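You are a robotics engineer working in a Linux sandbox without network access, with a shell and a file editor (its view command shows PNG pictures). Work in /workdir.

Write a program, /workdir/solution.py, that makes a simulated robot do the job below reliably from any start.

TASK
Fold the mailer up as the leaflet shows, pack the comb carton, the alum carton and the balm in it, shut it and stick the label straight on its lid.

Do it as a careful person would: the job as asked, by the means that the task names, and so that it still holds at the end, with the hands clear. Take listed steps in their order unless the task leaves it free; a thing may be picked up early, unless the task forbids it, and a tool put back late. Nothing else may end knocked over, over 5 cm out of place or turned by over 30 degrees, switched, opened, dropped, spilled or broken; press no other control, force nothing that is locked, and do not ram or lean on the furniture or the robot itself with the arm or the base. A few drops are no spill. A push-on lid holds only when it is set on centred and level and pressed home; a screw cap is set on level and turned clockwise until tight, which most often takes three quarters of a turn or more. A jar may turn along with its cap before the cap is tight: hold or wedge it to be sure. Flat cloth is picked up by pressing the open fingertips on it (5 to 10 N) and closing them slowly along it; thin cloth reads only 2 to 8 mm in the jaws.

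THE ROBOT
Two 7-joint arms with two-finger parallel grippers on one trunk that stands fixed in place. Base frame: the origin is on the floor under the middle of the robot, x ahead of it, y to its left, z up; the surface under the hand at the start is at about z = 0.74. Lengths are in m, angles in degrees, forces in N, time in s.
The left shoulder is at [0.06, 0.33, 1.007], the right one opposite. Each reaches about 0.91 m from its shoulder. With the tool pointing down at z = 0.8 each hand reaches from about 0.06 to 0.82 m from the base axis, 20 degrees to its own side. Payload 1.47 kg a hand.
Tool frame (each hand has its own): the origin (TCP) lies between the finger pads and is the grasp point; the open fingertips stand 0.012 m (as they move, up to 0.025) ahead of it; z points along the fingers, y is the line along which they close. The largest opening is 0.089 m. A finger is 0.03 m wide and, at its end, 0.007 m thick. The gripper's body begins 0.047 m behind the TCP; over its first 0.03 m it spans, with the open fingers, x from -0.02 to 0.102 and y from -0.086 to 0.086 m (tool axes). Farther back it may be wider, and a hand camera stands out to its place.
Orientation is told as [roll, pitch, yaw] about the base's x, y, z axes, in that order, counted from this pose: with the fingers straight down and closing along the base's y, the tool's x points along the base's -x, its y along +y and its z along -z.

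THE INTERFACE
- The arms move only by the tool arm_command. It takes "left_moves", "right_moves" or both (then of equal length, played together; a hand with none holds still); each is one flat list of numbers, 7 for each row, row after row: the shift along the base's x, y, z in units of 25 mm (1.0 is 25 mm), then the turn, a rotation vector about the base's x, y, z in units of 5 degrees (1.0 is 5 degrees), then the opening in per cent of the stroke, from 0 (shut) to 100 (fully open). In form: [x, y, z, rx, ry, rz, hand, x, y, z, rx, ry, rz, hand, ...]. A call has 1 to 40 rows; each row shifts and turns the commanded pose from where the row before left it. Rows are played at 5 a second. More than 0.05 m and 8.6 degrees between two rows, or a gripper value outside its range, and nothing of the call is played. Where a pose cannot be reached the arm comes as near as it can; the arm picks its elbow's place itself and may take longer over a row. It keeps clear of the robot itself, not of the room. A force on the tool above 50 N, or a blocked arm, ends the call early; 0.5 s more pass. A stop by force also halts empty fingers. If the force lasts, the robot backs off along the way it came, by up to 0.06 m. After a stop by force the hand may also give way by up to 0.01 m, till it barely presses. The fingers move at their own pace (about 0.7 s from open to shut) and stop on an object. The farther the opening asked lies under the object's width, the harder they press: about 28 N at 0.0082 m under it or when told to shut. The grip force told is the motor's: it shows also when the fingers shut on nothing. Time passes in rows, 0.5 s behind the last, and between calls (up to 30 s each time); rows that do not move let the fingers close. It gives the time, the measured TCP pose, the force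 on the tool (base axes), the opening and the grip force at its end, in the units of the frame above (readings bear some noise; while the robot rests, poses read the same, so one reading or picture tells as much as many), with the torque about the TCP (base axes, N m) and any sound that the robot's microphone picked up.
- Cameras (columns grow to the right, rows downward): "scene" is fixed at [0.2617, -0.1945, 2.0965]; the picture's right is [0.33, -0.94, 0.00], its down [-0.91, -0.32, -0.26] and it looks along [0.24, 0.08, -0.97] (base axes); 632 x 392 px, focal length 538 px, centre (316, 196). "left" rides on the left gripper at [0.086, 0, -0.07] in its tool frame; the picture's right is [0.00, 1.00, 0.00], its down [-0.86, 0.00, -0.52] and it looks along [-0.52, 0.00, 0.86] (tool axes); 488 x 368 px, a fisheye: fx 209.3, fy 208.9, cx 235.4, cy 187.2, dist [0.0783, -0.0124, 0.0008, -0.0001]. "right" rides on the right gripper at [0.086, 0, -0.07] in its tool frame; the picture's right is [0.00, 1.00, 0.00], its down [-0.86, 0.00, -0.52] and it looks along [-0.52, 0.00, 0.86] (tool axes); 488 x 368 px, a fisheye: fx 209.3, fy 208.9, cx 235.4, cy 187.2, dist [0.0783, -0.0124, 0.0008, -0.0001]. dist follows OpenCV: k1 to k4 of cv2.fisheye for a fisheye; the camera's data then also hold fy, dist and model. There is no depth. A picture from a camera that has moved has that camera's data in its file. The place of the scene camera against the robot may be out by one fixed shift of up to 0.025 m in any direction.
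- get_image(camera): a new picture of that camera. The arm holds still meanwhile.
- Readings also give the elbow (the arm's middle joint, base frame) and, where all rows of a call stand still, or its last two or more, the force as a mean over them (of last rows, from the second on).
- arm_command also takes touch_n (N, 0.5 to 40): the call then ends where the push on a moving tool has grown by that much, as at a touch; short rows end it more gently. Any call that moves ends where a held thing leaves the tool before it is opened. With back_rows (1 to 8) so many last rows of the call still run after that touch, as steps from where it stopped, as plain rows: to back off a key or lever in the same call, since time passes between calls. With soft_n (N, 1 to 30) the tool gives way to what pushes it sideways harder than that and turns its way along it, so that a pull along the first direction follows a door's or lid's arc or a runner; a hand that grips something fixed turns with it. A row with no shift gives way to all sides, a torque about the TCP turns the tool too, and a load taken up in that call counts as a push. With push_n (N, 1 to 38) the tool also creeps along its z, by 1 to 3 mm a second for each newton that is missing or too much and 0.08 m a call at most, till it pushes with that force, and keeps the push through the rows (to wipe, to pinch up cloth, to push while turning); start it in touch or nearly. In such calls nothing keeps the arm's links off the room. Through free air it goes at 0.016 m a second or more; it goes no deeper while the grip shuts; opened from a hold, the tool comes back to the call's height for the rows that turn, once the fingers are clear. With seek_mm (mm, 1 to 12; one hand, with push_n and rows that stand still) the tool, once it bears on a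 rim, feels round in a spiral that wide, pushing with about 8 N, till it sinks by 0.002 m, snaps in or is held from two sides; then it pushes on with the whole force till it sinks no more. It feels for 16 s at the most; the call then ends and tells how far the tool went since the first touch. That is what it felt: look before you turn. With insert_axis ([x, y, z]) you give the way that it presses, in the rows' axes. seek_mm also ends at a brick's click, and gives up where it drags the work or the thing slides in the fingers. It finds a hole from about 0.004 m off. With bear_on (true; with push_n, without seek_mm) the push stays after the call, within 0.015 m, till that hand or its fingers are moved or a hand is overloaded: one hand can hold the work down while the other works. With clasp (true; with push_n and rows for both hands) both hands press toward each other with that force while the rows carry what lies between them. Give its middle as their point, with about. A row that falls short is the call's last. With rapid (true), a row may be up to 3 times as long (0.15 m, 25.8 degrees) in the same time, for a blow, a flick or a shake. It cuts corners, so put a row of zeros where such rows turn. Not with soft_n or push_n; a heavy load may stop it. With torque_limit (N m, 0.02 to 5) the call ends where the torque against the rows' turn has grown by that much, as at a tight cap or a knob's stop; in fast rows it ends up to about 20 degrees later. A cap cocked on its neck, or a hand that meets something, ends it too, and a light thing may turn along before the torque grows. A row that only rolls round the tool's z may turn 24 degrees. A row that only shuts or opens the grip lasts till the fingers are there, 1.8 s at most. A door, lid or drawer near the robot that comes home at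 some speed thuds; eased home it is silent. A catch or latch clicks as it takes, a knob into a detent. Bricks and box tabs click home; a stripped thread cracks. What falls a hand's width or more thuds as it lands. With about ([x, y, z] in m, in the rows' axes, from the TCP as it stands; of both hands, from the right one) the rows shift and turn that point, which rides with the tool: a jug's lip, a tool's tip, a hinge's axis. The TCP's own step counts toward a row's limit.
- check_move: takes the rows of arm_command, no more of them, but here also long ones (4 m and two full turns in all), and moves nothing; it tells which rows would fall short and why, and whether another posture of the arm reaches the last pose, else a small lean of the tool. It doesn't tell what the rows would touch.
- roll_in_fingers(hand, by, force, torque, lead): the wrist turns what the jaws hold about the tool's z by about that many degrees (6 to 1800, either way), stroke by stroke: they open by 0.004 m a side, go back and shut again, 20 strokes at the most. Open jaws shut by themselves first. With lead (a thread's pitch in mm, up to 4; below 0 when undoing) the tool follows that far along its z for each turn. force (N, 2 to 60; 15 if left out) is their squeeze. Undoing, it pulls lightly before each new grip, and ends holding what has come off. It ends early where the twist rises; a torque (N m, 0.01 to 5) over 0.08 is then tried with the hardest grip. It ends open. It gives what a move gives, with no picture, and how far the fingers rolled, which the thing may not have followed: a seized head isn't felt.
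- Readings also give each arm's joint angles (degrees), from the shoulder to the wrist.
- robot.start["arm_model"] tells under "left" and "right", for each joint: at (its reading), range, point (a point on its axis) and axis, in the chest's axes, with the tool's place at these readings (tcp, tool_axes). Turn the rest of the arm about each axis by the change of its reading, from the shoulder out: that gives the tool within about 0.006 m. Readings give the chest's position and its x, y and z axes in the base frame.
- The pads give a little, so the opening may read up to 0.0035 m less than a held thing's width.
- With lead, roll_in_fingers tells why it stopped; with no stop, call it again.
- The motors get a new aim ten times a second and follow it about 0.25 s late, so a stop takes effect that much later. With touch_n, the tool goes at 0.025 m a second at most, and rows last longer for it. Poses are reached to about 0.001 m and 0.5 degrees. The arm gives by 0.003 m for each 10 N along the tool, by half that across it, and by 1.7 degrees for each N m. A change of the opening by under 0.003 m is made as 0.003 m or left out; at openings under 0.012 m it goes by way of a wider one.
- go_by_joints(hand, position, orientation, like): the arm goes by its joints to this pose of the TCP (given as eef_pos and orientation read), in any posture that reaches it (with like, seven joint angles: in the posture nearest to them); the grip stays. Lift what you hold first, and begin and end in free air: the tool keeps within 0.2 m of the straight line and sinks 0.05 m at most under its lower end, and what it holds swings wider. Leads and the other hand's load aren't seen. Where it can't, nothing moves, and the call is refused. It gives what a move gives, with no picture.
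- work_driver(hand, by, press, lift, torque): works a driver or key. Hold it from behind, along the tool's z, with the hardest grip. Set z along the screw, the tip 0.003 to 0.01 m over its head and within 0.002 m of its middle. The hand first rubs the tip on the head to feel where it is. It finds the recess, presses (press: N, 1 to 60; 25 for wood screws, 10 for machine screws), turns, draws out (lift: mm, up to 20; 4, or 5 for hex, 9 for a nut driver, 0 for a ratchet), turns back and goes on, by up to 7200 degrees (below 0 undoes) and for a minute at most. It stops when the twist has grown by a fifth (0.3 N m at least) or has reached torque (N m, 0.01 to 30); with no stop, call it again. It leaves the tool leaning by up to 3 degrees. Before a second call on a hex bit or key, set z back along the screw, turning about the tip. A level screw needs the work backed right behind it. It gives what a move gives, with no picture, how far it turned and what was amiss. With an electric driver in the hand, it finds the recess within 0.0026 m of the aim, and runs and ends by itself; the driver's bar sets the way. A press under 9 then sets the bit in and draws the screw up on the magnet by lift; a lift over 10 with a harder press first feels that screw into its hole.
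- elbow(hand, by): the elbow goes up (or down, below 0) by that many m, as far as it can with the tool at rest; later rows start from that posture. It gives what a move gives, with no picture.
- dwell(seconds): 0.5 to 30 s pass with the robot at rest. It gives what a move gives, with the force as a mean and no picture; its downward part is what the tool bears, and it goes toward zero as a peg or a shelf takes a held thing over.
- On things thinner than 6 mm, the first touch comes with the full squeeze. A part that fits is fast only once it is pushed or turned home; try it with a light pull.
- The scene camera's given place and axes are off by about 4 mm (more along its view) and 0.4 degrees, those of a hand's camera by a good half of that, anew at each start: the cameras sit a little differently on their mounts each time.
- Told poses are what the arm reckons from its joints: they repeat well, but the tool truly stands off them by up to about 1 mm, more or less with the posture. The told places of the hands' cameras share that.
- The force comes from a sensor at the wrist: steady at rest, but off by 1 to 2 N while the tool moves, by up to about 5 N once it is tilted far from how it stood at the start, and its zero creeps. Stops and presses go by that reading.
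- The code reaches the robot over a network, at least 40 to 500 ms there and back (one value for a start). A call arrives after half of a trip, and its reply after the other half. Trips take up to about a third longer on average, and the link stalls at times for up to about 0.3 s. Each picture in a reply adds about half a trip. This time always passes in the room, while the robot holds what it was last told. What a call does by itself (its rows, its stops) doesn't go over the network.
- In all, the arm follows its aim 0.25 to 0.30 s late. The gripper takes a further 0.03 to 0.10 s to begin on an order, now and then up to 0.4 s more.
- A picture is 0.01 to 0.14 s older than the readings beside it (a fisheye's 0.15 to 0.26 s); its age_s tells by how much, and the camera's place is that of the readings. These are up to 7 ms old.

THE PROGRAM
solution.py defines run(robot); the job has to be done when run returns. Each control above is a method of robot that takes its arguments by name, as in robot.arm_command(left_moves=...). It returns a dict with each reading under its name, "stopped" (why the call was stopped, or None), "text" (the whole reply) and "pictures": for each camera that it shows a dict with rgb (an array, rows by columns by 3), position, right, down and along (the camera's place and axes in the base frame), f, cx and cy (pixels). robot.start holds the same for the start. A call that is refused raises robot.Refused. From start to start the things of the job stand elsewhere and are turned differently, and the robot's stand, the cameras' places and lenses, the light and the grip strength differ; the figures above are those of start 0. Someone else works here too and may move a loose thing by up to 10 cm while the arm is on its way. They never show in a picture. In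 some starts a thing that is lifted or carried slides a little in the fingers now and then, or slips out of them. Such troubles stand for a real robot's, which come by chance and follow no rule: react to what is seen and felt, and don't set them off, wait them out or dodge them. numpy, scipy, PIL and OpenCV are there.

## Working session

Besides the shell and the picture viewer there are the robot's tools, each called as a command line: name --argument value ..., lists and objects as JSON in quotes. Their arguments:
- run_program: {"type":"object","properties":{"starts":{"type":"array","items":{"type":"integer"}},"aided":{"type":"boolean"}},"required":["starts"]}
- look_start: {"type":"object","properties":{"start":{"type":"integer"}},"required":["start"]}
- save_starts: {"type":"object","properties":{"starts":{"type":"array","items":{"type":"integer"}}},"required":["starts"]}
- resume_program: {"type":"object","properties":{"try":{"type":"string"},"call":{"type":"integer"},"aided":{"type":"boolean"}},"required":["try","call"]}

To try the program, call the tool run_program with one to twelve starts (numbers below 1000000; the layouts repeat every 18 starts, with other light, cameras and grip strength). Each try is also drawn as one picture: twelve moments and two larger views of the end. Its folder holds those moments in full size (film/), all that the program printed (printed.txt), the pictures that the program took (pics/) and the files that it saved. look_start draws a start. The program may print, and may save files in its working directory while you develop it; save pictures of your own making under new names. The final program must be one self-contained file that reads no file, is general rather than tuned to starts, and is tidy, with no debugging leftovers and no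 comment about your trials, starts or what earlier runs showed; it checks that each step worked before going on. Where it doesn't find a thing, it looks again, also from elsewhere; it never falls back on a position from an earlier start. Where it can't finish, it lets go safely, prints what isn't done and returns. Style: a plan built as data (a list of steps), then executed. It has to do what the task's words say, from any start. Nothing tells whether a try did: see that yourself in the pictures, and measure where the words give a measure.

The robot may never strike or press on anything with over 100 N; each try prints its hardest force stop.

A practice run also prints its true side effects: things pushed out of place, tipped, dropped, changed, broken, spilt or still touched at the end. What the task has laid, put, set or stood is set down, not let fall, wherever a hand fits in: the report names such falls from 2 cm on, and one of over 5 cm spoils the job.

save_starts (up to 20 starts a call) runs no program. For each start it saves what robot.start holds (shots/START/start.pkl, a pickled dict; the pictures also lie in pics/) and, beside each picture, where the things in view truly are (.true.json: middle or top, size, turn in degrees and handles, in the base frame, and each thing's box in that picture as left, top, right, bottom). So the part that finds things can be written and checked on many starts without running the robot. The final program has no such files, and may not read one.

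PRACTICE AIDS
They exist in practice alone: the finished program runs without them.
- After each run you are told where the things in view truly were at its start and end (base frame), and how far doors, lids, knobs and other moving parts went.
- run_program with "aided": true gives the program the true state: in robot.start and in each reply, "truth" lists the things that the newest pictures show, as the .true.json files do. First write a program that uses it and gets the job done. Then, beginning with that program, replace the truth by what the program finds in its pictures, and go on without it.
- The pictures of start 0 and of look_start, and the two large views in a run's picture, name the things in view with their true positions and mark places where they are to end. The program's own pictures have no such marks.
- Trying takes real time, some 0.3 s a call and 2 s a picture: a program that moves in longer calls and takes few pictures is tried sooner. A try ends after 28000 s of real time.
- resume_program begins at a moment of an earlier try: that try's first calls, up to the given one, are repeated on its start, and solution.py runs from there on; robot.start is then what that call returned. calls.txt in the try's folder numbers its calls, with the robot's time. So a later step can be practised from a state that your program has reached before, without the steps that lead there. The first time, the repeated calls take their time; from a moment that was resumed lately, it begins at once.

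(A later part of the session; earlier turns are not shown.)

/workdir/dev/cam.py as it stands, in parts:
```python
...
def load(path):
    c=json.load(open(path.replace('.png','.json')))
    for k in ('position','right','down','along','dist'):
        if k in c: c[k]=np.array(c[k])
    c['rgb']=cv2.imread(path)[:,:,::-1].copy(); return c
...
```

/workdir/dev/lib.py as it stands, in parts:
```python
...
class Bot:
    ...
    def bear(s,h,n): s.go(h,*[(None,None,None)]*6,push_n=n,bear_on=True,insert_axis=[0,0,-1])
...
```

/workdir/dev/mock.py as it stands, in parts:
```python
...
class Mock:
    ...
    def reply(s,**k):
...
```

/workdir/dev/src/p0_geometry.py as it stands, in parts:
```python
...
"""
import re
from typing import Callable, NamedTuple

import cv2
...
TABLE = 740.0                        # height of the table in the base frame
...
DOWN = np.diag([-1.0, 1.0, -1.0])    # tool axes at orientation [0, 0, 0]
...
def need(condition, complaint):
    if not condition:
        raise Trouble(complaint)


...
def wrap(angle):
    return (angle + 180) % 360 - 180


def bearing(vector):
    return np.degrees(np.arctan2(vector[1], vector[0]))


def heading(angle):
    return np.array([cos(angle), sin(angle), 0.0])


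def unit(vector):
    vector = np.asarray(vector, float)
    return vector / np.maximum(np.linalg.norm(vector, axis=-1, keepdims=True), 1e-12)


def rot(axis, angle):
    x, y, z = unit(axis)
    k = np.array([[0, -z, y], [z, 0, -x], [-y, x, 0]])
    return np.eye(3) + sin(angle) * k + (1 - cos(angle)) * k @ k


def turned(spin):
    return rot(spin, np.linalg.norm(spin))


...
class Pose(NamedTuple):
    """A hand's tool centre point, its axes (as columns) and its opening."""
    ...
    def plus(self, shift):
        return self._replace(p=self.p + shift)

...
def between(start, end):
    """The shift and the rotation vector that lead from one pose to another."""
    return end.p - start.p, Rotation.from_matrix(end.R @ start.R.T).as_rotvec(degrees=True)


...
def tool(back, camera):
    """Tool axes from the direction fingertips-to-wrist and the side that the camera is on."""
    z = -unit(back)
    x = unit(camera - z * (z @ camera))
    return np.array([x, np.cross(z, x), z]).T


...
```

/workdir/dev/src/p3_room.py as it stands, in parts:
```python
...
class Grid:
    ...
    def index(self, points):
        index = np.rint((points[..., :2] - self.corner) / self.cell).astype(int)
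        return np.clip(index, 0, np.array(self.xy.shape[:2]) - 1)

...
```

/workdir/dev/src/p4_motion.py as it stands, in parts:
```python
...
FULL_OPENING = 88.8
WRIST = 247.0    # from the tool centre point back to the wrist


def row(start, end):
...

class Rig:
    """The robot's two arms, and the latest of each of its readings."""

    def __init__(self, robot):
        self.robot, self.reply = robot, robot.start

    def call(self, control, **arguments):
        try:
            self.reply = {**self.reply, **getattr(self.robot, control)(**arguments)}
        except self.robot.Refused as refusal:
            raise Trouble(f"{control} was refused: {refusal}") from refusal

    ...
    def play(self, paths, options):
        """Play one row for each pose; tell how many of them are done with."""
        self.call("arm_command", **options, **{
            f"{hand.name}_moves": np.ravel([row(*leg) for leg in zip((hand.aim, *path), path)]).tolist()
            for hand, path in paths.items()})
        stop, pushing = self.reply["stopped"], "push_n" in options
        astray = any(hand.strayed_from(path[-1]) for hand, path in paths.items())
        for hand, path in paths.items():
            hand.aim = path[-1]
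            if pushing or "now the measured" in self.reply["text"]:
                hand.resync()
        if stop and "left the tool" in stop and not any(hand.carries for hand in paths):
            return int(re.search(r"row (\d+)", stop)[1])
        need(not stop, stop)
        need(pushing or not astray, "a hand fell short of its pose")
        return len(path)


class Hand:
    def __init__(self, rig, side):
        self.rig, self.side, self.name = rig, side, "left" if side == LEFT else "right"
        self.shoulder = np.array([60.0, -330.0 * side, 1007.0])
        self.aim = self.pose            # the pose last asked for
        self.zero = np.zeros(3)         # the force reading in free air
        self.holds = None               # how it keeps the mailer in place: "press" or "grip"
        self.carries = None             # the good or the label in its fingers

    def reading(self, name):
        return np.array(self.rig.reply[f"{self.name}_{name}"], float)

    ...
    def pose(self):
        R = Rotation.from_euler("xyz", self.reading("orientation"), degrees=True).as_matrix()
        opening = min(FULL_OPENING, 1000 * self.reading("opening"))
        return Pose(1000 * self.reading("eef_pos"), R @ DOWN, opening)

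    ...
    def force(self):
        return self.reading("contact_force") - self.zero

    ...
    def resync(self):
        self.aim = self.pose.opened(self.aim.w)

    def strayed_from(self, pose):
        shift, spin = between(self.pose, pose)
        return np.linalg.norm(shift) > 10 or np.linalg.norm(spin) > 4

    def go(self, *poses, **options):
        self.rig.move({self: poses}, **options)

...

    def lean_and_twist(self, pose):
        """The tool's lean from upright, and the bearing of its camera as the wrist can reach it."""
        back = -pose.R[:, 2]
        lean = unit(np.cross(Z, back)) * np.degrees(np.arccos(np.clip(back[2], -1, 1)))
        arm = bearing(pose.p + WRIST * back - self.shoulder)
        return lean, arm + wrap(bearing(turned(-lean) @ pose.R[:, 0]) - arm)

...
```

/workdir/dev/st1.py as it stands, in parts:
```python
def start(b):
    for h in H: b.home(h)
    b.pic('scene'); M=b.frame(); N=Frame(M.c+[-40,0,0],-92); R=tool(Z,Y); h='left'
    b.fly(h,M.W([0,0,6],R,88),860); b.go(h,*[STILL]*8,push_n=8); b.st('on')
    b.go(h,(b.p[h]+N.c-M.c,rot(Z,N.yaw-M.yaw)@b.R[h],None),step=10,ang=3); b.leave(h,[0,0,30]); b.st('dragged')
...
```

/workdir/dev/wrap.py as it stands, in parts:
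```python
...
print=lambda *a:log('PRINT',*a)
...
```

```bash
cd /workdir/dev; cat src/p2_vision.py src/p3_room.py; ls; ls s; ls ../runs | tail -15
```

```text
# ---------------------------------------------------------------- vision

TABLE_COLOUR = np.array([113.0, 140.0, 167.0])


class Camera:
    """What is learned about a camera: its colour gains and how it sits on its mount."""

    def __init__(self, rgb):
        pixels = cv2.blur(rgb, (5, 5))[::3, ::3].reshape(-1, 3).astype(float)
        pixels = pixels[pixels.sum(1) > 200]
        warmth = (pixels[:, 0] - pixels[:, 2]) / pixels.sum(1)
        table = np.median(pixels[warmth < np.percentile(warmth, 5) + 0.04], axis=0)
        self.gains = (TABLE_COLOUR / table).astype(np.float32)
        self.mount = np.zeros(6)    # shift and turn, in the camera's own axes


class View:
    """One picture and the geometry of the camera that took it."""

    def __init__(self, picture, camera):
        self.camera = camera
        self.told_eye = 1000 * np.array(picture["position"])
        self.axes = np.array([picture[name] for name in ("right", "down", "along")])
        self.f = np.array([picture["f"], picture.get("fy", picture["f"])])
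        self.centre = np.array([picture["cx"], picture["cy"]])
        self.fisheye = picture.get("dist")
        rgb = cv2.GaussianBlur(picture["rgb"] * camera.gains, (0, 0), 0.6)
        r, g, b = (rgb / (rgb.sum(2, keepdims=True) + 15)).transpose(2, 0, 1)
        table = (b - r > 0.08) & (g - r > 0.04)
        self.rgb = rgb * (TABLE_COLOUR[1] / np.median(rgb[table, 1]) if table.any() else 1)
        streaks = (b - r > 0.008) & (abs(self.rgb[..., 1] - 138) < 25)
        self.images = {name: image.astype(np.float32) for name, image in {
            "card": (r - b) / 0.12,                     # +1 on card, -1 on the table
            "white": (self.rgb.min(2) - 165) / 40,      # +1 on the label, -1 on all else
            "table": cv2.medianBlur(np.uint8(table | streaks), 5),
            "dark": (self.rgb[..., 1] < 118) & (b - r > 0) & (b - r < 0.1),
            "yellow": (g - b > 0.095) & (g > 0.338) & (r > 0.35),
            "green": (g - b > 0.03) & (g - r > 0.06),
            "red": r - g > 0.13,
        }.items()}

    @property
    def eye(self):
        return self.told_eye + self.camera.mount[:3] @ self.axes

    def project(self, points):
        ray = (points - self.eye) @ self.axes.T
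        ray = ray + np.cross(np.radians(self.camera.mount[3:]), ray)
        off_axis = np.maximum(np.hypot(ray[..., 0], ray[..., 1]), 1e-9)
        angle = np.minimum(np.arctan2(off_axis, ray[..., 2]), 1.5)
        if self.fisheye is None:
            radius = np.tan(angle)
        else:
            radius = angle * np.polyval([*self.fisheye[::-1], 1], angle ** 2)
        return self.centre + self.f * ray[..., :2] * (radius / off_axis)[..., None]

    def shows(self, pixels):
        inside = ((pixels > 4) & (pixels < np.array(self.rgb.shape[1::-1]) - 5)).all(-1)
        return inside & (np.linalg.norm(pixels - self.centre, axis=-1) < 1.12 * self.f[0])

    def sample(self, image, pixels):
        """The image's values at a 2-D array of pixels; zero where the picture shows nothing."""
        values = cv2.remap(self.images[image], pixels.astype(np.float32), None, cv2.INTER_LINEAR)
        values[~self.shows(pixels)] = 0
        return values


class Edges(NamedTuple):
    """Rim points of a shape, with the pixels at which a view shows them and the normals there."""
    view: View
    rim: np.ndarray
    pixels: np.ndarray
    normals: np.ndarray

    def errors(self, shape, state):
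        return ((self.view.project(shape.points(state, self.rim)) - self.pixels)
                * self.normals).sum(1)


def find_edges(shape, state, view, reach, image="card"):
    """Seek, up to `reach` pixels across the silhouette, where the image falls from +1 to -1."""
    rim, points, tangents, outward = shape.contour(state, view)
    pixels = view.project(points)
    if not len(rim):
        return Edges(view, rim, pixels, pixels)
    normals = unit(view.project(points + tangents) - pixels)[:, ::-1] * [1, -1]
    normals *= np.sign(((view.project(points + outward) - pixels) * normals).sum(1))[:, None]
    steps = np.arange(-reach - 3, reach + 4)
    q = view.sample(image, pixels[:, None] + steps[:, None] * normals[:, None])
    inner, outer = (q[:, :-5] + q[:, 1:-4]) / 2, (q[:, 4:-1] + q[:, 5:]) / 2
    before, after, level = q[:, 2:-3], q[:, 3:-2], (inner + outer) / 2
    falls = (inner > 0.4) & (outer < -0.45) & (before >= level) & (after < level)
    offsets = np.where(falls, steps[2:-3] + (before - level) / np.abs(before - after + 1e-6), 999)
    offset = offsets[np.arange(len(rim)), np.abs(offsets).argmin(1)]
    found = np.abs(offset) <= reach
    return Edges(view, rim[found], (pixels + offset[:, None] * normals)[found], normals[found])


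def fit(shape, state, views, slack, cameras=(), image="card", reaches=(10, 6, 4, 3, 2)):
    """Fit the state's entries named in `slack` (how far each may be off) to the views.

    The mounts of the given cameras are fitted too. Returns the state and, for each
    of these entries, how uncertain it remains.
    """
    state, names = dict(state), list(slack)

    def put(values):
        state.update(zip(names, values))
        for camera, mount in zip(cameras, values[len(names):].reshape(-1, 6)):
            camera.mount = mount

    def errors(values):
        put(values)
        return np.concatenate([e.errors(shape, state) for e in edges])

    prior = np.concatenate([[state.get(name, 0.0) for name in names], np.zeros(6 * len(cameras))])
    spread = np.array([*slack.values(), *[3, 3, 3, 0.3, 0.3, 0.3] * len(cameras)])
    values = prior
    for reach in reaches:
        edges = [find_edges(shape, state, view, reach, image) for view in views]
        error = errors(values)
        slopes = np.array([(errors(values + 0.01 * step) - error) / 0.01
                           for step in np.diag(spread)]).T
        change = np.zeros(len(values))
        for _ in range(4):
            weights = 1 / (1 + ((error + slopes @ change) / (0.2 * reach)) ** 2)
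            stiffness = slopes.T @ (slopes * weights[:, None]) + np.eye(len(values))
            change = -np.linalg.solve(stiffness,
                                      slopes.T @ (weights * error) + (values - prior) / spread)
        values = values + change * spread
        put(values)
    return state, dict(zip(names, spread * np.sqrt(np.diag(np.linalg.inv(stiffness)))))


def agreement(shape, state, views, image="card"):
    """How many rim points the views confirm, and at how many they show bare table instead."""
    confirmed = denied = 0
    for view in views:
        confirmed += len(find_edges(shape, state, view, 2, image).rim)
        _, points, _, outward = shape.contour(state, view)
        if len(points):
            depth = np.linalg.norm(points - view.eye, axis=1, keepdims=True) / view.f[0]
            within = view.project(points - outward * depth * np.array([1, 3])[:, None, None])
            denied += (view.sample(image, within).max(0) < -0.6).sum()
    return confirmed, denied


def search(shape, state, views, radius, turn, step, image="card"):
    """The best place for the shape on a level grid around the state."""
    shifts = np.arange(-radius, radius + 1, step)
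    shifts = np.array([(x, y, 0) for x in shifts for y in shifts])
    origin = np.array([state["x"], state["y"], TABLE])
    extent = np.linalg.norm((shape.points(state) - origin)[:, :2], axis=1).max()
    probes = []
    for view in views:
        _, points, _, outward = shape.contour(state, view, everywhere=True)
        some = slice(None, None, len(points) // 50 + 1)
        probes.append((view, points[some] - origin, step * outward[some]))
    best = (-np.inf, state)
    for angle in span(-turn, turn, np.degrees(2 * step / extent)):
        R, score = rot(Z, angle).T, np.zeros(len(shifts))
        for view, points, outward in probes:
            for sign in (1, -1):
                pixels = view.project(origin + shifts[:, None] + (points - sign * outward) @ R)
                score += sign * view.sample(image, pixels).clip(-1, 1).sum(1)
        x, y, _ = origin + shifts[score.argmax()]
        if score.max() > best[0]:
            best = (score.max(), {**state, "x": x, "y": y, "yaw": wrap(state["yaw"] + angle)})
    return best[1]


# ---------------------------------------------------------------- things on the table

class Good(NamedTuple):
    name: str
    colour: str
    length: float
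    width: float
    place: tuple    # where its middle is let go in the box (u, v, z)


GOOD_HEIGHT = 16.0
COMB = Good("comb carton", "yellow", 110, 28, (0, -6, 23))
ALUM = Good("alum carton", "green", 60, 36, (-27, 1, 28))
BALM = Good("balm", "red", 53, 53, (27, 1, 28))
GOODS = (COMB, ALUM, BALM)
FEEDER_TOP = 75.0
FEEDER_OUTLINE = [(s * u, v, 0) for s in SIDES for u, v in ((38, -22), (60, 0), (60, 120))]


class Grid:
    """Level cells around a point, for looking at the table from straight above."""

    def __init__(self, x, y, half_x, half_y, cell):
        self.corner, self.cell = np.array([x - half_x, y - half_y]), cell
        self.xy = self.corner + cell * np.indices(
            (int(2 * half_x / cell), int(2 * half_y / cell))).transpose(1, 2, 0)

    def seen(self, views, image, z):
        """Each view's image at the cells, were they at this height above the table."""
        points = np.dstack([self.xy, np.full(self.xy.shape[:2], TABLE + z)])
        return np.array([view.sample(image, view.project(points)) for view in views])

    def index(self, points):
        index = np.rint((points[..., :2] - self.corner) / self.cell).astype(int)
        return np.clip(index, 0, np.array(self.xy.shape[:2]) - 1)

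    def at(self, values, points):
        index = self.index(points)
        return values[index[..., 0], index[..., 1]]

    def hull(self, points):
        """Which cells lie within the convex hull of the points."""
        corners = cv2.convexHull(self.index(points)[:, ::-1].astype(np.int32))
        return cv2.fillConvexPoly(np.zeros(self.xy.shape[:2], np.uint8), corners, 1) > 0

    def depth(self, mask):
        """How far each cell lies inside the mask."""
        return self.cell * cv2.distanceTransform(np.uint8(mask), cv2.DIST_L2, 5).clip(0, 999)

    def closed(self, mask, radius):
        return self.depth(self.depth(~mask) <= radius) > radius

    @staticmethod
    def blobs(mask):
        count, labels = cv2.connectedComponents(np.uint8(mask))
        return sorted((labels == k for k in range(1, count)), key=np.sum, reverse=True)


class Room:
    """Where the table is, and how far each spot is from the tall things that stand on it."""

    def __init__(self, views, blank, feeder):
        grid = self.grid = Grid(550, 0, 450, 750, 4)
        bare = grid.seen(views, "table", 0).max(0) > 0.5
        points = MAILER.points(blank)
        card = np.any([grid.hull(points[MAILER.owner == k]) for k in range(len(MAILER.panels))], 0)
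        free = grid.closed(bare | card, 12)
        self.inside = grid.depth(grid.hull(grid.xy[grid.blobs(free)[0] & bare]))
        blocked = (self.inside > 12) & ~free
        tall = [blob for blob in grid.blobs(blocked) if grid.depth(blob).max() > 42]
        tall.append(grid.hull(feeder.point(FEEDER_OUTLINE)))
        self.clear = grid.depth(~np.any(tall, 0))


def find_good(good, views, room, z=GOOD_HEIGHT - 3):
    """The frame of a good, its x along its length, from the view that shows most of it."""
    grid, found = Grid(550, 100, 400, 600, 2), []
    on_table = room.grid.at(room.inside, grid.xy) > 0
    for view, image in zip(views, grid.seen(views, good.colour, z)):
        for blob in grid.blobs(grid.closed((image > 0.5) & on_table, 6))[:3]:
            (x, y), (a, b), angle = cv2.minAreaRect(grid.xy[blob].astype(np.float32))
            misfit = abs(max(a, b) - good.length) + abs(min(a, b) - good.width)
            if min(a, b) > good.width - 8 and max(a, b) > good.length - 10 and misfit < 45:
                far = np.linalg.norm(view.eye - (x, y, TABLE))
                found.append((misfit + far / 30, Frame(x, y, angle + 90 * (b > a))))
    return min(found, key=lambda entry: entry[0])[1] if found else None


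def find_label(views, x, y, radius):
    """The frame of the label on its feeder: x along its length, y toward the feeder."""
    label = search(LABEL, dict(x=x, y=y, yaw=0, z=FEEDER_TOP), views, radius, 90, 6, "white")
    label, _ = fit(LABEL, label, views, dict(x=8, y=8, yaw=15), image="white")
    if agreement(LABEL, label, views, "white")[0] < 40:
        return None
    for turn in (0, 180):
        frame = Frame(label["x"], label["y"], wrap(label["yaw"] + turn))
        spots = frame.point([[(u, v, FEEDER_TOP) for u in (-40, 0, 40) for v in (40, 60, 80, 100)]])
        if np.max([view.sample("dark", view.project(spots)).mean() for view in views]) > 0.6:
            return frame
    return None


cam.py
chk.py
dv.py
geo.py
last
lib.py
mk
mock.py
old
py
s
sheet
src
st1.py
st2.py
st3.py
st4.py
st5.py
st6.py
st7.py
wrap.py
e1.py
t.py
043_start15
043_start3
044_start17
045_start17
046_start17
046_start3
047_start17
048_start17
049_start17
049_start3
050_start3
051_start17
051_start3
052_start17
052_start3
```

```bash
cd /workdir/dev; cat mock.py; cat geo.py | head -90; cat last; cat sheet
```

```text
"""kinematic dry run of solution.py: mock.py starts.. ; reports reach, joint limits and nearness to feeder/leaflet/other arm"""
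import sys,os,pickle,json,numpy as np,runpy,traceback,collections
sys.path.insert(0,'/workdir/dev'); import geo
from scipy.spatial.transform import Rotation as Rot
import warnings,tempfile; warnings.simplefilter('ignore'); os.chdir(tempfile.mkdtemp()); G={}; exec(compile(open('/workdir/solution.py').read(),'solution.py','exec'),G)
D=np.diag([-1.,1,-1]); ARM={h:geo.Arm(h) for h in('left','right')}
class Mock:
    class Refused(Exception): pass
    def __init__(s,n):
        s.start=pickle.load(open(f'/workdir/shots/{n}/start.pkl','rb')); s.T={}; s.W=collections.OrderedDict(); s.calls=0; s.t=0; s.pics=0
        for c in ('scene','left','right'):
            for t in json.load(open(f'/workdir/shots/{n}/pics/000_{c}.true.json'))['things']: s.T[t['name']]=t
        s.p={h:np.array(s.start[h+'_eef_pos']) for h in ARM}; s.R={h:Rot.from_euler('xyz',s.start[h+'_orientation'],degrees=True).as_matrix()@D for h in ARM}
        s.q={h:np.array(s.start[h+'_joint angles']) for h in ARM}; s.w={h:88.8 for h in ARM}; s.F={h:np.zeros(3) for h in ARM}
    def warn(s,k,v):
        f=[x.name for x in traceback.extract_stack() if x.filename=='solution.py' and x.name not in('g','go','move','call','run','carry_out','shift','<lambda>','_look2')]; k='/'.join(f[-3:])+' '+k; s.W[k]=max(s.W.get(k,-1e9),round(v))
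    def caps(s,h):
        p,R,P,Ax=ARM[h].fk(s.q[h]); top=p-R[:,2]*0.247; k=P[4]+Ax[4]*np.dot(P[3]-P[4],Ax[4])*0.55
        return np.vstack([np.c_[np.linspace(a,b,6),[r]*6] for a,b,r in [(P[1],P[3],.065),(P[3],k,.06),(k,P[4],.05),(P[4],top,.058),(top,p-R[:,2]*0.15,.045)]])
    def check(s,h):
        q,e=ARM[h].ik(s.p[h],s.R[h],s.q[h],20); s.q[h]=q
        if e>1.5e-3: q,e=ARM[h].ik(s.p[h],s.R[h],q,60); s.q[h]=q
        if e>2e-3: s.warn(h[0]+' IK j'+str(np.minimum(q-ARM[h].lim[:,0],ARM[h].lim[:,1]-q).argmin()+1),e*1000)
        C=geo.cloud(s.w[h])[0][::5]@s.R[h].T+s.p[h]*1000
        t=s.T['label']; L=G['Frame'](t['centre'][0]*1000,t['centre'][1]*1000,t['yaw']).local(C); d=np.max([abs(L[:,0])-60,abs(L[:,1]-61)-59,L[:,2]-75],0).min()
        if d<5: s.warn(h[0]+' feeder',5-d)
        job=G.get('JOB')
        if job and job.room is not None:
            for z0 in (0,50,100,150):
                k=(C[:,2]-740>=z0)&(C[:,2]-740<z0+50)&(C[:,0]>600)&(C[:,1]>-200)
                if k.any() and job.room.grid.at(job.room.clear,C[k]-np.outer(C[k,2]-740,[.55,0,0])).min()<5: s.warn(h[0]+' leaflet',z0)
        if C[:,2].min()<737: s.warn(h[0]+' table',740-C[:,2].min())
        a,c=s.caps('left'),s.caps('right'); d=1000*(np.linalg.norm(a[:,None,:3]-c[None,:,:3],axis=2)-a[:,None,3]-c[None,:,3]).min()
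        if d<5: s.warn('arms',5-d)
        if job and job.mailer.get('back',0)>20 and any(f.name in('fly',) for f in traceback.extract_stack()):
            M=G['MAILER']; C=geo.cloud(s.w[h])[0][::3]@s.R[h].T+s.p[h]*1000
            for (n,R,t,f) in zip(M.panels,*M.placed(job.mailer),M.faces):
                d=(((C-t)@R)@f[:,:3].T-f[:,3]).max(1).min()
                if d<3: s.warn(f'{h[0]} hits {n}',3-d)
    def reply(s,**k):
        s.calls+=1; r=dict(stopped=None,text='',time=s.t,**k); job=G.get('JOB')
        for h in ARM:
            w=s.w[h]; fr=[f for f in traceback.extract_stack()]; names=[f.name for f in fr]
            if 'pick_up' in names and h=='left': w=max(w,[f for f,_ in traceback.walk_stack(sys._getframe()) if f.f_code.co_name=='pick_up'][0].f_locals['good'].width-1)
            elif job and h=='left' and getattr(job.hands[-1].carries,'width',0): w=job.hands[-1].carries.width-1
            elif w==0 and ('grip_front_wall' in names or 'crease_flap' in names): w=2.5
            elif w==0 and 'roll_side' in names: w=11
            r.update({h+'_eef_pos':s.p[h].tolist(),h+'_orientation':Rot.from_matrix(s.R[h]@D).as_euler('xyz',degrees=True).tolist(),h+'_opening':w/1000,h+'_contact_force':s.F[h].tolist(),h+'_joint angles':s.q[h].tolist(),h+'_elbow':ARM[h].fk(s.q[h])[2][3].tolist(),h+'_gripper_force':0})
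        return r
    def arm_command(s,left_moves=None,right_moves=None,push_n=None,insert_axis=None,**k):
        rows={h:np.reshape(m,(-1,7)) for h,m in(('left',left_moves),('right',right_moves)) if m}
        for i in range(len(next(iter(rows.values())))):
            s.t+=.2
            for h,m in rows.items():
                r=m[i]; assert np.linalg.norm(r[:3])<=2.001 and np.linalg.norm(r[3:6])<=1.72 and 0<=r[6]<=100,r
                s.p[h]=s.p[h]+r[:3]*.025; s.R[h]=Rot.from_rotvec(r[3:6]*5,degrees=True).as_matrix()@s.R[h]; s.w[h]=r[6]*.888; s.F[h]=-np.array(insert_axis)*push_n if push_n else np.zeros(3)
                if np.abs(r[:6]).max()>1e-6: s.check(h)
        return s.reply()
    def go_by_joints(s,hand,position,orientation,like):
        s.p[hand]=np.array(position); s.R[hand]=Rot.from_euler('xyz',orientation,degrees=True).as_matrix()@D; s.q[hand]=ARM[hand].ik(s.p[hand],s.R[hand],like)[0]; return s.reply()
    def elbow(s,hand,by):
        d=s.p[hand]-s.R[hand][:,2]*.247-[.06,.33 if hand=='left' else -.33,0]; q=s.q[hand].copy(); q[6]+=0; q[0]=np.degrees(np.arctan2(d[1],d[0])); q[2]=0
        q,e=ARM[hand].ik(s.p[hand],s.R[hand],q)
        if e<1e-3: s.q[hand]=q
        return s.reply()
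    def dwell(s,**k): return s.reply()
    def get_image(s,camera): s.pics+=1; return s.reply(pictures=s.start['pictures'])
F=lambda t:G['Frame'](t['centre'][0]*1000,t['centre'][1]*1000,t['yaw'])
def look(job,*unsure,**k):
    for n in unsure: job.folds.setdefault(n,{'back':24,'front':17}.get(n,0))
    R.pics+=2; job.mailer.update(job.folds); job.views=job.views or []
G['Job'].look=look
def find_good(g,*a,**k):
    st=[f for f,_ in traceback.walk_stack(sys._getframe()) if f.f_code.co_name=='set_aside']
    if st and 'start' in st[0].f_locals: R.T[g.name]['centre']=st[0].f_locals['spot']/1000
    return F(R.T[g.name])
G['find_good']=find_good; G['find_label']=lambda *a:F(R.T['label']); G['agreement']=lambda *a:(300,0)
def search(shape,state,*a,**k):
    m=R.T['mailer']; return dict(x=m['centre'][0]*1000,y=m['centre'][1]*1000,yaw=m['yaw']) if shape is G['MAILER'] else state
G['search']=search; G['fit']=lambda shape,state,views,slack,*a,**k:(dict(state),{n:.1 for n in slack}); G['_cmp']=lambda *a,**k:0
if os.path.exists('/workdir/dev/mock_extra.py'): exec(open('/workdir/dev/mock_extra.py').read())
for n in map(int,sys.argv[1:]):
    R=Mock(n); G['_LOG'].seek(0); G['_LOG'].truncate(); G['run'](R)
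    L=[l.strip() for l in open('log.txt') if not l.startswith(('==','     '))and not l.strip().startswith(('found','drag'))]
    print(f'#{n} calls {R.calls} pics {R.pics} rows {R.t*5:.0f}',' ; '.join(L).replace('mounts [0.0,0.0,0.0,0.0,0.0,0.0] [0.0,0.0,0.0,0.0,0.0,0.0] ','')[-700:]); 
    if R.W: print('     ',', '.join(f'{k}={v}' for k,v in R.W.items()))
"""offline geometry: gripper, mailer, arm"""
import numpy as np, cv2, pickle
from scipy.spatial import cKDTree, ConvexHull
from scipy.spatial.transform import Rotation as Rot
def unit(v): v=np.array(v,float); return v/np.linalg.norm(v)
def rot(ax,deg): return Rot.from_rotvec(unit(ax)*np.radians(deg)).as_matrix()
def tipz_mm(w):
    c=(w/2+26-35)/55; return 59.1+55*np.sqrt(1-c*c)+61-150
def box(x,y,z): return np.array([[a,b,c] for a in x for b in y for c in z],float)
def prism(yz,hx): return np.array([[s*hx,y,z] for y,z in yz for s in (-1,1)],float)
def cyl(r,z0,z1): return np.array([[r*np.cos(a),r*np.sin(a),z] for a in np.arange(12)*np.pi/6 for z in (z0,z1)])
def gripper(w):
    h=w/2; zt=tipz_mm(w); q=np.arccos((h-9)/55)-np.arctan2(42.039,35.465)
    e=np.array([35,-91])+54*np.array([np.cos(q+0.436),np.sin(q+0.436)])
    P={}
    for s,n in ((1,'+'),(-1,'-')):
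        m=np.array([1,s,1])
        P['tip'+n]=box((-15,15),(h,h+7),(zt-11,zt))*m
        P['pad'+n]=box((-15,15),(h,h+13),(zt-42,zt-11))*m
        P['link'+n]=prism([(h+1,zt-42),(h+13,zt-42),(h+31,zt-58),(e[0]+2,e[1]+2),(e[0],e[1]-8),(35,-91),(14,-76)],12)*m
    P['body']=np.vstack([box((-21,21),(-51,51),(-47,)),box((-28,28),(-52,52),(-85,)),box((-36,36),(-44,44),(-148,))])
    P['cam']=box((-15,15),(-15,15),(-26,0))@rot([0,1,0],-31).T+[86,0,-70]
    P['stalk']=np.vstack([box((33,35),(-6,6),(-128,-116)),box((88,90),(-6,6),(-92,-80))])
    P['bbox']=box((-57,-30),(-13,13),(-120,-80))
    P['flange']=cyl(40,-150,-290)
    return P
def surf(V,step=4):
    H=ConvexHull(V,qhull_options='QJ'); out=[]
    for a,b,c in V[H.simplices]:
        n=int(max(np.linalg.norm(b-a),np.linalg.norm(c-a),np.linalg.norm(c-b))/step)+1
        i,j=np.meshgrid(np.arange(n+1),np.arange(n+1)); k=i+j<=n
        out.append(a+np.outer(i[k]/n,b-a)+np.outer(j[k]/n,c-a))
    P=np.vstack(out); _,ix=np.unique(np.round(P/step*1.5),axis=0,return_index=True)
    return np.vstack([V,P[ix]])
_C={}
def cloud(w):
    w=int(round(w))
    if w not in _C:
        G=gripper(w); S=[surf(v,3 if k[:3] in('tip','pad') else 6) for k,v in G.items()]
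        _C[w]=(np.vstack(S),np.concatenate([[k]*len(s) for k,s in zip(G,S)]))
    return _C[w]
def mir(p): return [(-u,v) for u,v in p]
EAR=[(80,47),(116,47),(118.5,50),(118.5,92),(95,107),(80,107)]
WING=[(72.2,112),(90,115),(103,122),(116,133),(128,148),(128,167),(72.2,187)]
PANELS={'floor':(None,None,None,[(-83.2,-43.5),(83.2,-43.5),(83.2,43.5),(-83.2,43.5)]),
 'fw':('floor',(0,-43.5),(-1,0),[(-80,-43.5),(80,-43.5),(80,-110),(-80,-110)]),
 'bw':('floor',(0,43.5),(1,0),[(-80,43.5),(80,43.5),(80,108.6),(-80,108.6)]),
 'l':('bw',(0,108.6),(1,0),[(-73,108.6),(73,108.6),(73,193),(-73,193)]),
 'tf':('l',(0,192.1),(1,0),[(-68,192.1),(68,192.1),(68,236),(62,248),(50,253),(-50,253),(-62,248),(-68,236)])}
for s,n in ((1,'r'),(-1,'l')):
    f=lambda p,t=1:[(s*u,t*v) for u,v in p]
    PANELS[n+'fe']=('fw',(s*80,0),(0,-s),f(EAR,-1)); PANELS[n+'be']=('bw',(s*80,0),(0,-s),f(EAR))
    PANELS[n+'lw']=('l',(s*72.2,0),(0,-s),f(WING))
    PANELS[n+'ow']=('floor',(s*83.2,0),(0,-s),f([(83.2,-45),(148.2,-45),(148.2,45),(83.2,45)]))
    PANELS[n+'wt']=(n+'ow',(s*148.2,0),(0,-s),f([(148.2,-41.5),(155.2,-41.5),(155.2,41.5),(148.2,41.5)]))
    PANELS[n+'iw']=(n+'wt',(s*155.2,0),(0,-s),f([(155.2,-41.5),(218.5,-38.3),(218.5,38.3),(155.2,41.5)]))
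def frames(A):
    F={}
    for n,(par,o,ax,poly) in PANELS.items():
        if par is None: F[n]=(np.eye(3),np.zeros(3)); continue
        R=rot([*ax,0],A.get(n,0)); o=np.array([*o,1.5]); Rp,tp=F[par]
        F[n]=(Rp@R,Rp@(o-R@o)+tp)
    return F
def slabs(A):
    return {n:np.array([[u,v,z] for u,v in PANELS[n][3] for z in (0,3)])@R.T+t for n,(R,t) in frames(A).items()}
_EQ={n:ConvexHull(np.array(p[3],float)).equations for n,p in PANELS.items()}
def clear(A,hand):
    """hand=(tcp mm, R, opening mm) in mailer frame -> {panel:(dist,part)}"""
    p,R,w=hand; C,names=cloud(w); W=C@R.T+p; out={}
    i=W[:,2].argmin(); out['table']=(round(W[i,2],1),str(names[i]))
    for n,(Rn,t) in frames(A).items():
        L=(W-t)@Rn; d2=(L[:,:2]@_EQ[n][:,:2].T+_EQ[n][:,2]).max(1); dz=np.abs(L[:,2]-1.5)-1.5
        d=np.where((d2>0)|(dz>0),np.hypot(np.maximum(d2,0),np.maximum(dz,0)),np.maximum(d2,dz)); i=d.argmin()
        out[n]=(round(d[i],1),str(names[i]))
    return out
def hand_gap(a,b):
    (Ca,na),(Cb,nb)=cloud(a[2]),cloud(b[2]); d,j=cKDTree(Ca@a[1].T+a[0]).query(Cb@b[1].T+b[0]); i=d.argmin()
    return round(d[i],1),str(na[j[i]]),str(nb[i])
def render(A,hands,view=(-60,30),size=420,span=440,centre=(0,20,70)):
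    az,el=np.radians(view); f=-np.array([np.cos(el)*np.cos(az),np.cos(el)*np.sin(az),np.sin(el)]); r=unit(np.cross(f,[0,0,1])); d=np.cross(f,r)
    im=np.full((size,size,3),235,np.uint8); zb=np.full((size,size),1e9); S=[(V,(110,160,200)) for V in slabs(A).values()]
    for k,(p,R,w) in enumerate(hands):
        for n,V in gripper(w).items():
            S.append((V@R.T+p,((90,90,90) if n not in('body','flange') else ((230,190,170),(170,230,190))[k])))
    yy,xx=np.mgrid[:size,:size]
    for V,col in S:
        Hh=ConvexHull(V,qhull_options='QJ'); Q=(V-centre)@np.array([r,d,f]).T; Q[:,:2]=Q[:,:2]*size/span+size/2
        for s,e in zip(Hh.simplices,Hh.equations):
            if e[:3]@f>-0.02: continue
            T=Q[s]; x0,y0=np.clip(np.floor(T[:,:2].min(0)).astype(int),0,size); x1,y1=np.clip(np.ceil(T[:,:2].max(0)).astype(int)+1,0,size)
#!/bin/bash
# last N [width]: logs of the newest N runs
for d in $(ls -d /workdir/runs/* | tail -${1:-1}); do echo "# $(basename $d)"; cut -c1-${2:-220} $(find $d -name log.txt); done
#!/usr/bin/env python
import cv2,glob,numpy as np,sys
n=int(sys.argv[1]); cols=int(sys.argv[2]); pat=sys.argv[3] if len(sys.argv)>3 else '*t'; sc=float(sys.argv[4]) if len(sys.argv)>4 else 1
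d=sorted(glob.glob('/workdir/runs/*'))[-1]; f=sorted(glob.glob(f'{d}/pics/{pat}.png'))[-n:]; print([x.split('/')[-1] for x in f])
I=[cv2.resize(cv2.imread(x),(int(488*sc),int(368*sc)),interpolation=cv2.INTER_CUBIC) for x in f]; I+=[I[0]*0]*(-len(I)%cols)
cv2.imwrite('/tmp/a.png',np.vstack([np.hstack(I[i:i+cols]) for i in range(0,len(I),cols)]))
```

```bash
cd /workdir/dev; sed -n 90,200p geo.py; cat ../runs/052_start17/log.txt 2>/dev/null | cut -c1-260 | tail -40 || true; ls ../runs/052_start17; tail -25 ../runs/052_start17/calls.txt | cut -c1-200
```

```text
            T=Q[s]; x0,y0=np.clip(np.floor(T[:,:2].min(0)).astype(int),0,size); x1,y1=np.clip(np.ceil(T[:,:2].max(0)).astype(int)+1,0,size)
            Mx=np.c_[T[:,:2],np.ones(3)]
            if abs(np.linalg.det(Mx))<1e-3 or x1<=x0 or y1<=y0: continue
            B=np.stack([xx[y0:y1,x0:x1],yy[y0:y1,x0:x1],np.ones((y1-y0,x1-x0))],-1)@np.linalg.inv(Mx)
            z=B@T[:,2]; m=(B.min(-1)>-1e-6)&(z<zb[y0:y1,x0:x1]); zb[y0:y1,x0:x1][m]=z[m]
            im[y0:y1,x0:x1][m]=np.array(col)*(0.7+0.3*(e[:3]@unit([0.3,-0.5,0.8])))
    ed=(np.abs(cv2.Laplacian(np.minimum(zb,2000),cv2.CV_64F))>4); im[ed]=im[ed]//2
    return im
class Arm:
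    def __init__(s,h):
        m=pickle.load(open('/workdir/shots/0/start.pkl','rb'))['arm_model'][h]
        s.at=np.array(m['at']); s.lim=np.array(m['range']); s.pt=np.array(m['point'])+[0,0,1.007]; s.ax=np.array([unit(a) for a in m['axis']])
        s.tcp=np.array(m['tcp'])+[0,0,1.007]; s.R=np.array(m['tool_axes']).T; s.K=[np.cross(np.eye(3),a) for a in s.ax]
    def fk(s,q):
        R=np.eye(3); t=np.zeros(3); P=[]; Ax=[]
        for i in range(7):
            P.append(R@s.pt[i]+t); Ax.append(R@s.ax[i]); a=np.radians(q[i]-s.at[i]); K=s.K[i]; Ri=np.eye(3)+np.sin(a)*K+(1-np.cos(a))*K@K
            t=R@(s.pt[i]-Ri@s.pt[i])+t; R=R@Ri
        return R@s.tcp+t,R@s.R,np.array(P),np.array(Ax)
    def ik(s,p,R,q,it=60):
        q=np.array(q,float); mid=s.lim.mean(1); half=(s.lim[:,1]-s.lim[:,0])/2
        for k in range(it):
            pc,Rc,P,Ax=s.fk(q); e=np.r_[p-pc,0.2*Rot.from_matrix(R@Rc.T).as_rotvec()]
            if np.linalg.norm(e)<2e-4 and k>3: break
            J=np.vstack([np.cross(Ax,pc-P).T,0.2*Ax.T]); Jp=J.T@np.linalg.inv(J@J.T+2e-4*np.eye(6))
            dq=Jp@e-(np.eye(7)-Jp@J)@(((q-mid)/half)**5)*(0.1 if k<it-15 else 0)
            dq*=min(1,0.25/np.abs(dq).max()); q=np.clip(q+np.degrees(dq),s.lim[:,0]+2,s.lim[:,1]-2)
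        return q,np.linalg.norm(e)
  293 steered [-184.4,-1.4,-0.5] L[-1,1,3] [474,2,-88] err [0.2,-1.7,0.4] lfe=-1/-20
  297 look 215/4 [470,1,-88] err [0.9,-2.2,-0.1] lfe=-1/-20
  297 steered [-183.9,-0.9,-0.2] L[-2,2,3] [470,1,-88] err [0.9,-2.2,-0.1] lfe=-1/-20
  301 look 215/6 [467,0,-89] err [0.8,-1.1,-0.3] lfe=-1/-20
  301 steered [-183.8,-1.0,-0.3] L[0,0,4] [467,0,-89] err [0.8,-1.1,-0.3] lfe=-1/-20
  steer -1 -1 to [465,0,-90] via [475,5,-93] got [467,0,-89]
  307 look 237/6 [467,0,-89] err [0.5,-0.5,-0.2] lfe=-1/-15
  307 <7 bring_to @243 [467,0,-89] err [0.5,-0.5,-0.2] lfe=-1/-15
  315 look 262/8 [466,1,-89] err [0.4,-0.1,-0.2] lfe=-1/-20
  321 look 210/2 [467,2,-89] err [0.2,1.1,-0.1] lfe=-1/-19 rfe=-1/-12
  NEED 322 a hand fell short of its pose < fly:693 go:650 move:596 play:612
     l [474,25,769] [0,-12,-89] F [-4,3,19] w 38.1 q [24,24,10,125,14,26,112]
     r [540,-171,977] [-22,26,-132] F [1,-1,0] w 0.0 q [151,-89,-58,81,106,-95,-175]
     ['right hand out of reach, approached as far as the arm can: row 24 (row 24: joint 6, 7 at its end (1 is at the shoulder); short by 0.004 m and 5.0 degrees)', 'stops so far: 1, the hardest at 50 N']
PRINT Trying to turn the right back ear in: a hand fell short of its pose.
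  NEED 323 a hand fell short of its pose < shift:653 go:650 move:596 play:612
     l [474,25,769] [0,-12,-89] F [-5,3,20] w 38.1 q [24,24,10,125,14,26,112]
     r [538,-176,984] [-22,26,-132] F [0,0,0] w 0.0 q [151,-88,-57,81,107,-95,-175]
     ['right hand out of reach, approached as far as the arm can: row 1 (row 1: joint 6, 7 at its end (1 is at the shoulder); short by 0.021 m and 0.0 degrees)', 'stops so far: 1, the hardest at 50 N']
 self.shift(-distance * self.aim.R[:, 2])
    ~~~~~~~~~~^^^^^^^^^^^^^^^^^^^^^^^^^^^^^^
  File "solution.py", line 653, in shift
    self.go(self.aim.plus(shift), **options)
    ~~~~~~~^^^^^^^^^^^^^^^^^^^^^^^^^^^^^^^^^
  File "solution.py", line 650, in go
    self.rig.move({self: poses}, **options)
    ~~~~~~~~~~~~~^^^^^^^^^^^^^^^^^^^^^^^^^^
  File "solution.py", line 596, in move
    del waypoints[:self.play(dict(zip(paths, zip(*waypoints[:40]))), options)]
                   ~~~~~~~~~^^^^^^^^^^^^^^^^^^^^^^^^^^^^^^^^^^^^^^^^^^^^^^^^^
  File "solution.py", line 612, in play
    need(pushing or not astray, "a hand fell short of its pose")
    ~~~~^^^^^^^^^^^^^^^^^^^^^^^^^^^^^^^^^^^^^^^^^^^^^^^^^^^^^^^^
  File "solution.py", line 1631, in need
    _need(c,m)
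    ~~~~~^^^^^
  File "solution.py", line 30, in need
    raise Trouble(complaint)
<run_path>.Trouble: a hand fell short of its pose

calls.txt
dev.pkl
film
film.png
log.txt
pics
printed.txt
solution.py
299 423.4 s dwell
300 423.6 s get_image
301 423.8 s get_image
302 425.5 s arm_command
303 426.7 s arm_command
304 427.8 s arm_command
305 428.9 s dwell
306 429.1 s get_image
307 429.3 s get_image
308 430.7 s arm_command
309 431.7 s elbow
310 432.6 s arm_command
311 434.9 s arm_command
312 436.2 s arm_command
313 437.3 s dwell
314 437.4 s get_image
315 437.6 s get_image
316 439.2 s arm_command
317 440.2 s arm_command
318 442.3 s arm_command
319 443.4 s dwell
320 443.6 s get_image
321 443.9 s get_image
322 452.0 s arm_command
323 452.8 s arm_command
```

```bash
cd /workdir/dev; python - <<'E'
import pickle
s=pickle.load(open('/workdir/shots/0/start.pkl','rb'))
import pprint; pprint.pprint(s['arm_model']['right'],width=200)
E
```

```text
{'at': [-47.63, 50.01, 89.13, 93.9, -50.15, 86.78, -135.2],
 'axis': [[0.0, 0.0, 1.0], [0.7388, 0.674, 0.0], [0.5164, -0.566, 0.6427], [-0.4219, 0.4849, 0.7661], [0.7084, 0.7036, -0.0552], [-0.7047, 0.7095, -0.0008], [0.0012, 0.0001, -1.0]],
 'point': [[0.06, -0.33, 0.0], [0.06, -0.33, 0.0], [0.2113, -0.4958, 0.1883], [0.2504, -0.4608, 0.1877], [0.5369, -0.2601, 0.2184], [0.5369, -0.2601, 0.2184], [0.5909, -0.2065, 0.1215]],
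 'range': [[-175.0, 175.0], [-116.0, 118.0], [-175.0, 175.0], [-3.0, 181.0], [-175.0, 175.0], [-95.0, 178.0], [-175.0, 175.0]],
 'slides': [False, False, False, False, False, False, False],
 'tcp': [0.5911, -0.2065, -0.0283],
 'tool_axes': [[-1.0, -0.0002, -0.0012], [-0.0002, 1.0, 0.0001], [0.0012, 0.0001, -1.0]]}
```

```bash
cd /workdir/dev; cp -r src old/src_ctx6; python - <<'E'
import re
p='src/p4_motion.py'; s=open(p).read()
s=s.replace('''WRIST = 247.0    # from the tool centre point back to the wrist
''','''WRIST = 247.0    # from the tool centre point back to the wrist
GIVE = 0.3       # mm by which an arm yields to each newton
''')
s=s.replace('''class Rig:
''','''class Arm:
    """An arm's joints, as the robot describes them."""

    def __init__(self, model, chest):
        self.at, self.limits = np.array(model["at"]), np.transpose(model["range"])
        self.joints = list(zip(1000 * np.add(chest, model["point"]), model["axis"]))
        self.tool = Pose(1000 * np.add(chest, model["tcp"]), np.transpose(model["tool_axes"]), 0)
        self.shoulder = self.joints[0][0]

    def pose_at(self, angles):
        p, R, w = self.tool
        for (point, axis), angle in reversed(list(zip(self.joints, angles - self.at))):
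            turn = rot(axis, angle)
            p, R = point + turn @ (p - point), turn @ R
        return Pose(p, R, w)

    def attitude(self, pose):
        """The tool's lean from upright, the arm's bearing, and the tool's twist against that."""
        back = -pose.R[:, 2]
        lean = unit(np.cross(Z, back)) * np.degrees(np.arccos(np.clip(back[2], -1, 1)))
        arm = bearing(pose.p + WRIST * back - self.shoulder)
        return lean, arm, wrap(bearing(turned(-lean) @ pose.R[:, 0]) - arm)

    def posture(self, pose):
        """Joint angles for the pose, elbow up and well within range, and how far they miss it."""
        _, arm, twist = self.attitude(pose)
        limits = self.limits + [[10], [-10]]
        easy = np.clip([arm, 10, 0, 110, 0, 60, -twist], *limits)

        def errors(angles):
            shift, spin = between(self.pose_at(angles), pose)
            return [*shift, *4 * spin, *(angles - easy) * [0.04, 0.005, 0.04, 0.005, 0.01, 0.005, 0.005]]

        solution = least_squares(errors, easy, bounds=limits, ftol=1e-3)
        return solution.x, np.linalg.norm(solution.fun)


class Rig:
''',1)
s=s.replace('''        self.shoulder = np.array([60.0, -330.0 * side, 1007.0])
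''','''        self.arm = Arm(rig.robot.start["arm_model"][self.name], rig.reply["chest position"])
''')
a=s.index('    def lean_and_twist')
s=s[:a]+'''    def bear(self, force):
        """Sink, by 14 mm at most, until the fingers press straight down with this force."""
        lowest = self.aim.p[2] - GIVE * force - 14
        for _ in range(8):
            excess = self.force - force * Z
            if np.linalg.norm(excess) < 1 + force / 10 or self.aim.p[2] < lowest:
                break
            self.shift(np.clip(GIVE * excess, -7, 7))
        need(self.force[2] > force / 2, "the fingers found nothing to press on")

    def crossing(self, goal):
        """Poses that lead to the goal with the wrist turning the way it can."""
        (lean0, *twist0), (lean1, *twist1) = map(self.arm.attitude, (self.aim, goal))
        twist, turn = sum(twist0), sum(twist1) - sum(twist0)
        return [Pose(self.aim.p + part * (goal.p - self.aim.p),
                     turned(lean0 + part * (lean1 - lean0)) @ tool(Z, heading(twist + part * turn)),
                     goal.w)
                for part in np.linspace(0, 1, int(abs(turn) / 30) + 2)[1:]]

    def swing_to(self, pose):
        """Go by the joints, which leaves the arm in an easy posture."""
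        self.rig.call("go_by_joints", hand=self.name, position=(pose.p / 1000).tolist(),
                      orientation=Rotation.from_matrix(pose.R @ DOWN).as_euler("xyz", True).tolist(),
                      like=self.arm.posture(pose)[0].tolist())
        self.resync()
        need(not self.rig.reply["stopped"], self.rig.reply["stopped"])

    def fly(self, goal, height):
        """Go to a pose in free air by way of this height above the table."""
        first, last = (pose.plus(Z * max(0, TABLE + height - pose.p[2])) for pose in (self.aim, goal))
        if self.strayed_from(first):
            self.go(first)
        try:
            self.swing_to(last)
        except Trouble:
            self.go(*self.crossing(last))
        self.go(goal)
        self.zero = self.reading("contact_force")
'''
s=s.replace('''        astray = any(hand.strayed_from(path[-1]) for hand, path in paths.items())
''','''        astray = "out of reach" in self.reply["text"] and any(
            hand.strayed_from(path[-1]) for hand, path in paths.items())
''')
open(p,'w').write(s)
p='src/p0_geometry.py'; s=open(p).read()
s=s.replace('from scipy.spatial.transform','from scipy.optimize import least_squares\nfrom scipy.spatial.transform').replace('import re\n','import re\nfrom contextlib import suppress\n')
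open(p,'w').write(s)
E
grep -rh "out of reach\|would meet\|fell short\|approached" ../runs/*/log.txt ../runs/*/printed.txt 2>/dev/null | cut -c1-260 | sed 's/[0-9.]\+/N/g' | sort | uniq -c | sort -rn | head -20; python -c "
import pickle; s=pickle.load(open('/workdir/shots/0/start.pkl','rb')); print(list(s))"
```

```text
     12 SHORT right [N -N N] N ['right hand out of reach, approached as far as the arm can: row N (row N: the arm would meet the other arm; short by N m and N degrees)', "right joints allow a turn about the tool's z of: [N, N]", 'hardest pres
      5 SHORT right [ N -N N] N ['right hand out of reach, approached as far as the arm can: row N (row N: the arm would meet the other arm; short by N m and N degrees)', "right joints allow a turn about the tool's z of: [N, N]", 'hardest pres
      3 <run_path>NTrouble: a hand fell short of its pose
      2 SHORT right [  N  -N -N] N ['right hand out of reach, approached as far as the arm can: row N (row N: the arm is stretched; short by N m and N degrees)', "right joints allow a turn about the tool's z of: [N, -N]"]
      2   NEED N a hand fell short of its pose < shift:N go:N move:N play:N
      2     need(pushing or not astray, "a hand fell short of its pose")
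      2      ['right hand out of reach, approached as far as the arm can: row N (row N: joint N, N at its end (N is at the shoulder); short by N m and N degrees)', 'stops so far: N, the hardest at N N']
      1 ["left hand out of reach, approached as far as the arm can: row N (row N: the arm would meet the robot's body; short by N m and N degrees)", "left joints allow a turn about the tool's z of: [N, N]"]
      1 SHORT right [-N -N  N] N ['right hand out of reach, approached as far as the arm can: row N (row N: the arm is stretched; short by N m and N degrees)', "right joints allow a turn about the tool's z of: [N, -N]"]
      1 SHORT right [ N  N N] N ['right hand out of reach, approached as far as the arm can: row N (row N: the arm is stretched; short by N m and N degrees)', "right joints allow a turn about the tool's z of: [N, -N]"]
      1 SHORT right [ N   N -N] N ['right hand out of reach, approached as far as the arm can: row N (row N: the arm is stretched; short by N m and N degrees)', "right joints allow a turn about the tool's z of: [N, -N]"]
      1 SHORT right [ -N -N  -N] N ['right hand out of reach, approached as far as the arm can: row N (row N: joint N, N at its end (N is at the shoulder); short by N m and N degrees)', "right joints allow a turn about the tool's z of: [N, N]"]
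      1 SHORT right [ -N  -N -N] N ['right hand out of reach, approached as far as the arm can: row N (row N: the arm is stretched; short by N m and N degrees)', "right joints allow a turn about the tool's z of: [N, -N]"]
      1 SHORT right [  -N -N   N] N ['right hand out of reach, approached as far as the arm can: row N (row N: joint N, N at its end (N is at the shoulder); short by N m and N degrees)', "right joints allow a turn about the tool's z of: [N, N]"
      1 SHORT right N N ['right hand out of reach, approached as far as the arm can: row N (row N: the arm is stretched; short by N m and N degrees)']
      1 PRINT Trying to turn the right back ear in: a hand fell short of its poseN
      1 PRINT Trying to lay the mailer square to the robot: a hand fell short of its poseN
      1 PRINT Trying to fold the front wall up: a hand fell short of its poseN
      1 PRINT Trying to fold the back wall up: a hand fell short of its poseN
      1   NEED N a hand fell short of its pose < withdraw:N shift:N go:N move:N
['stopped', 'text', 'time', 'left_eef_pos', 'left_orientation', 'left_contact_force', 'left_torque', 'left_opening', 'left_gripper_force', 'left_joint angles', 'left_elbow', 'right_eef_pos', 'right_orientation', 'right_contact_force', 'right_torque', 'right_opening', 'right_gripper_force', 'right_joint angles', 'right_elbow', 'chest position', 'chest axes', 'pictures', 'arm_model']
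```

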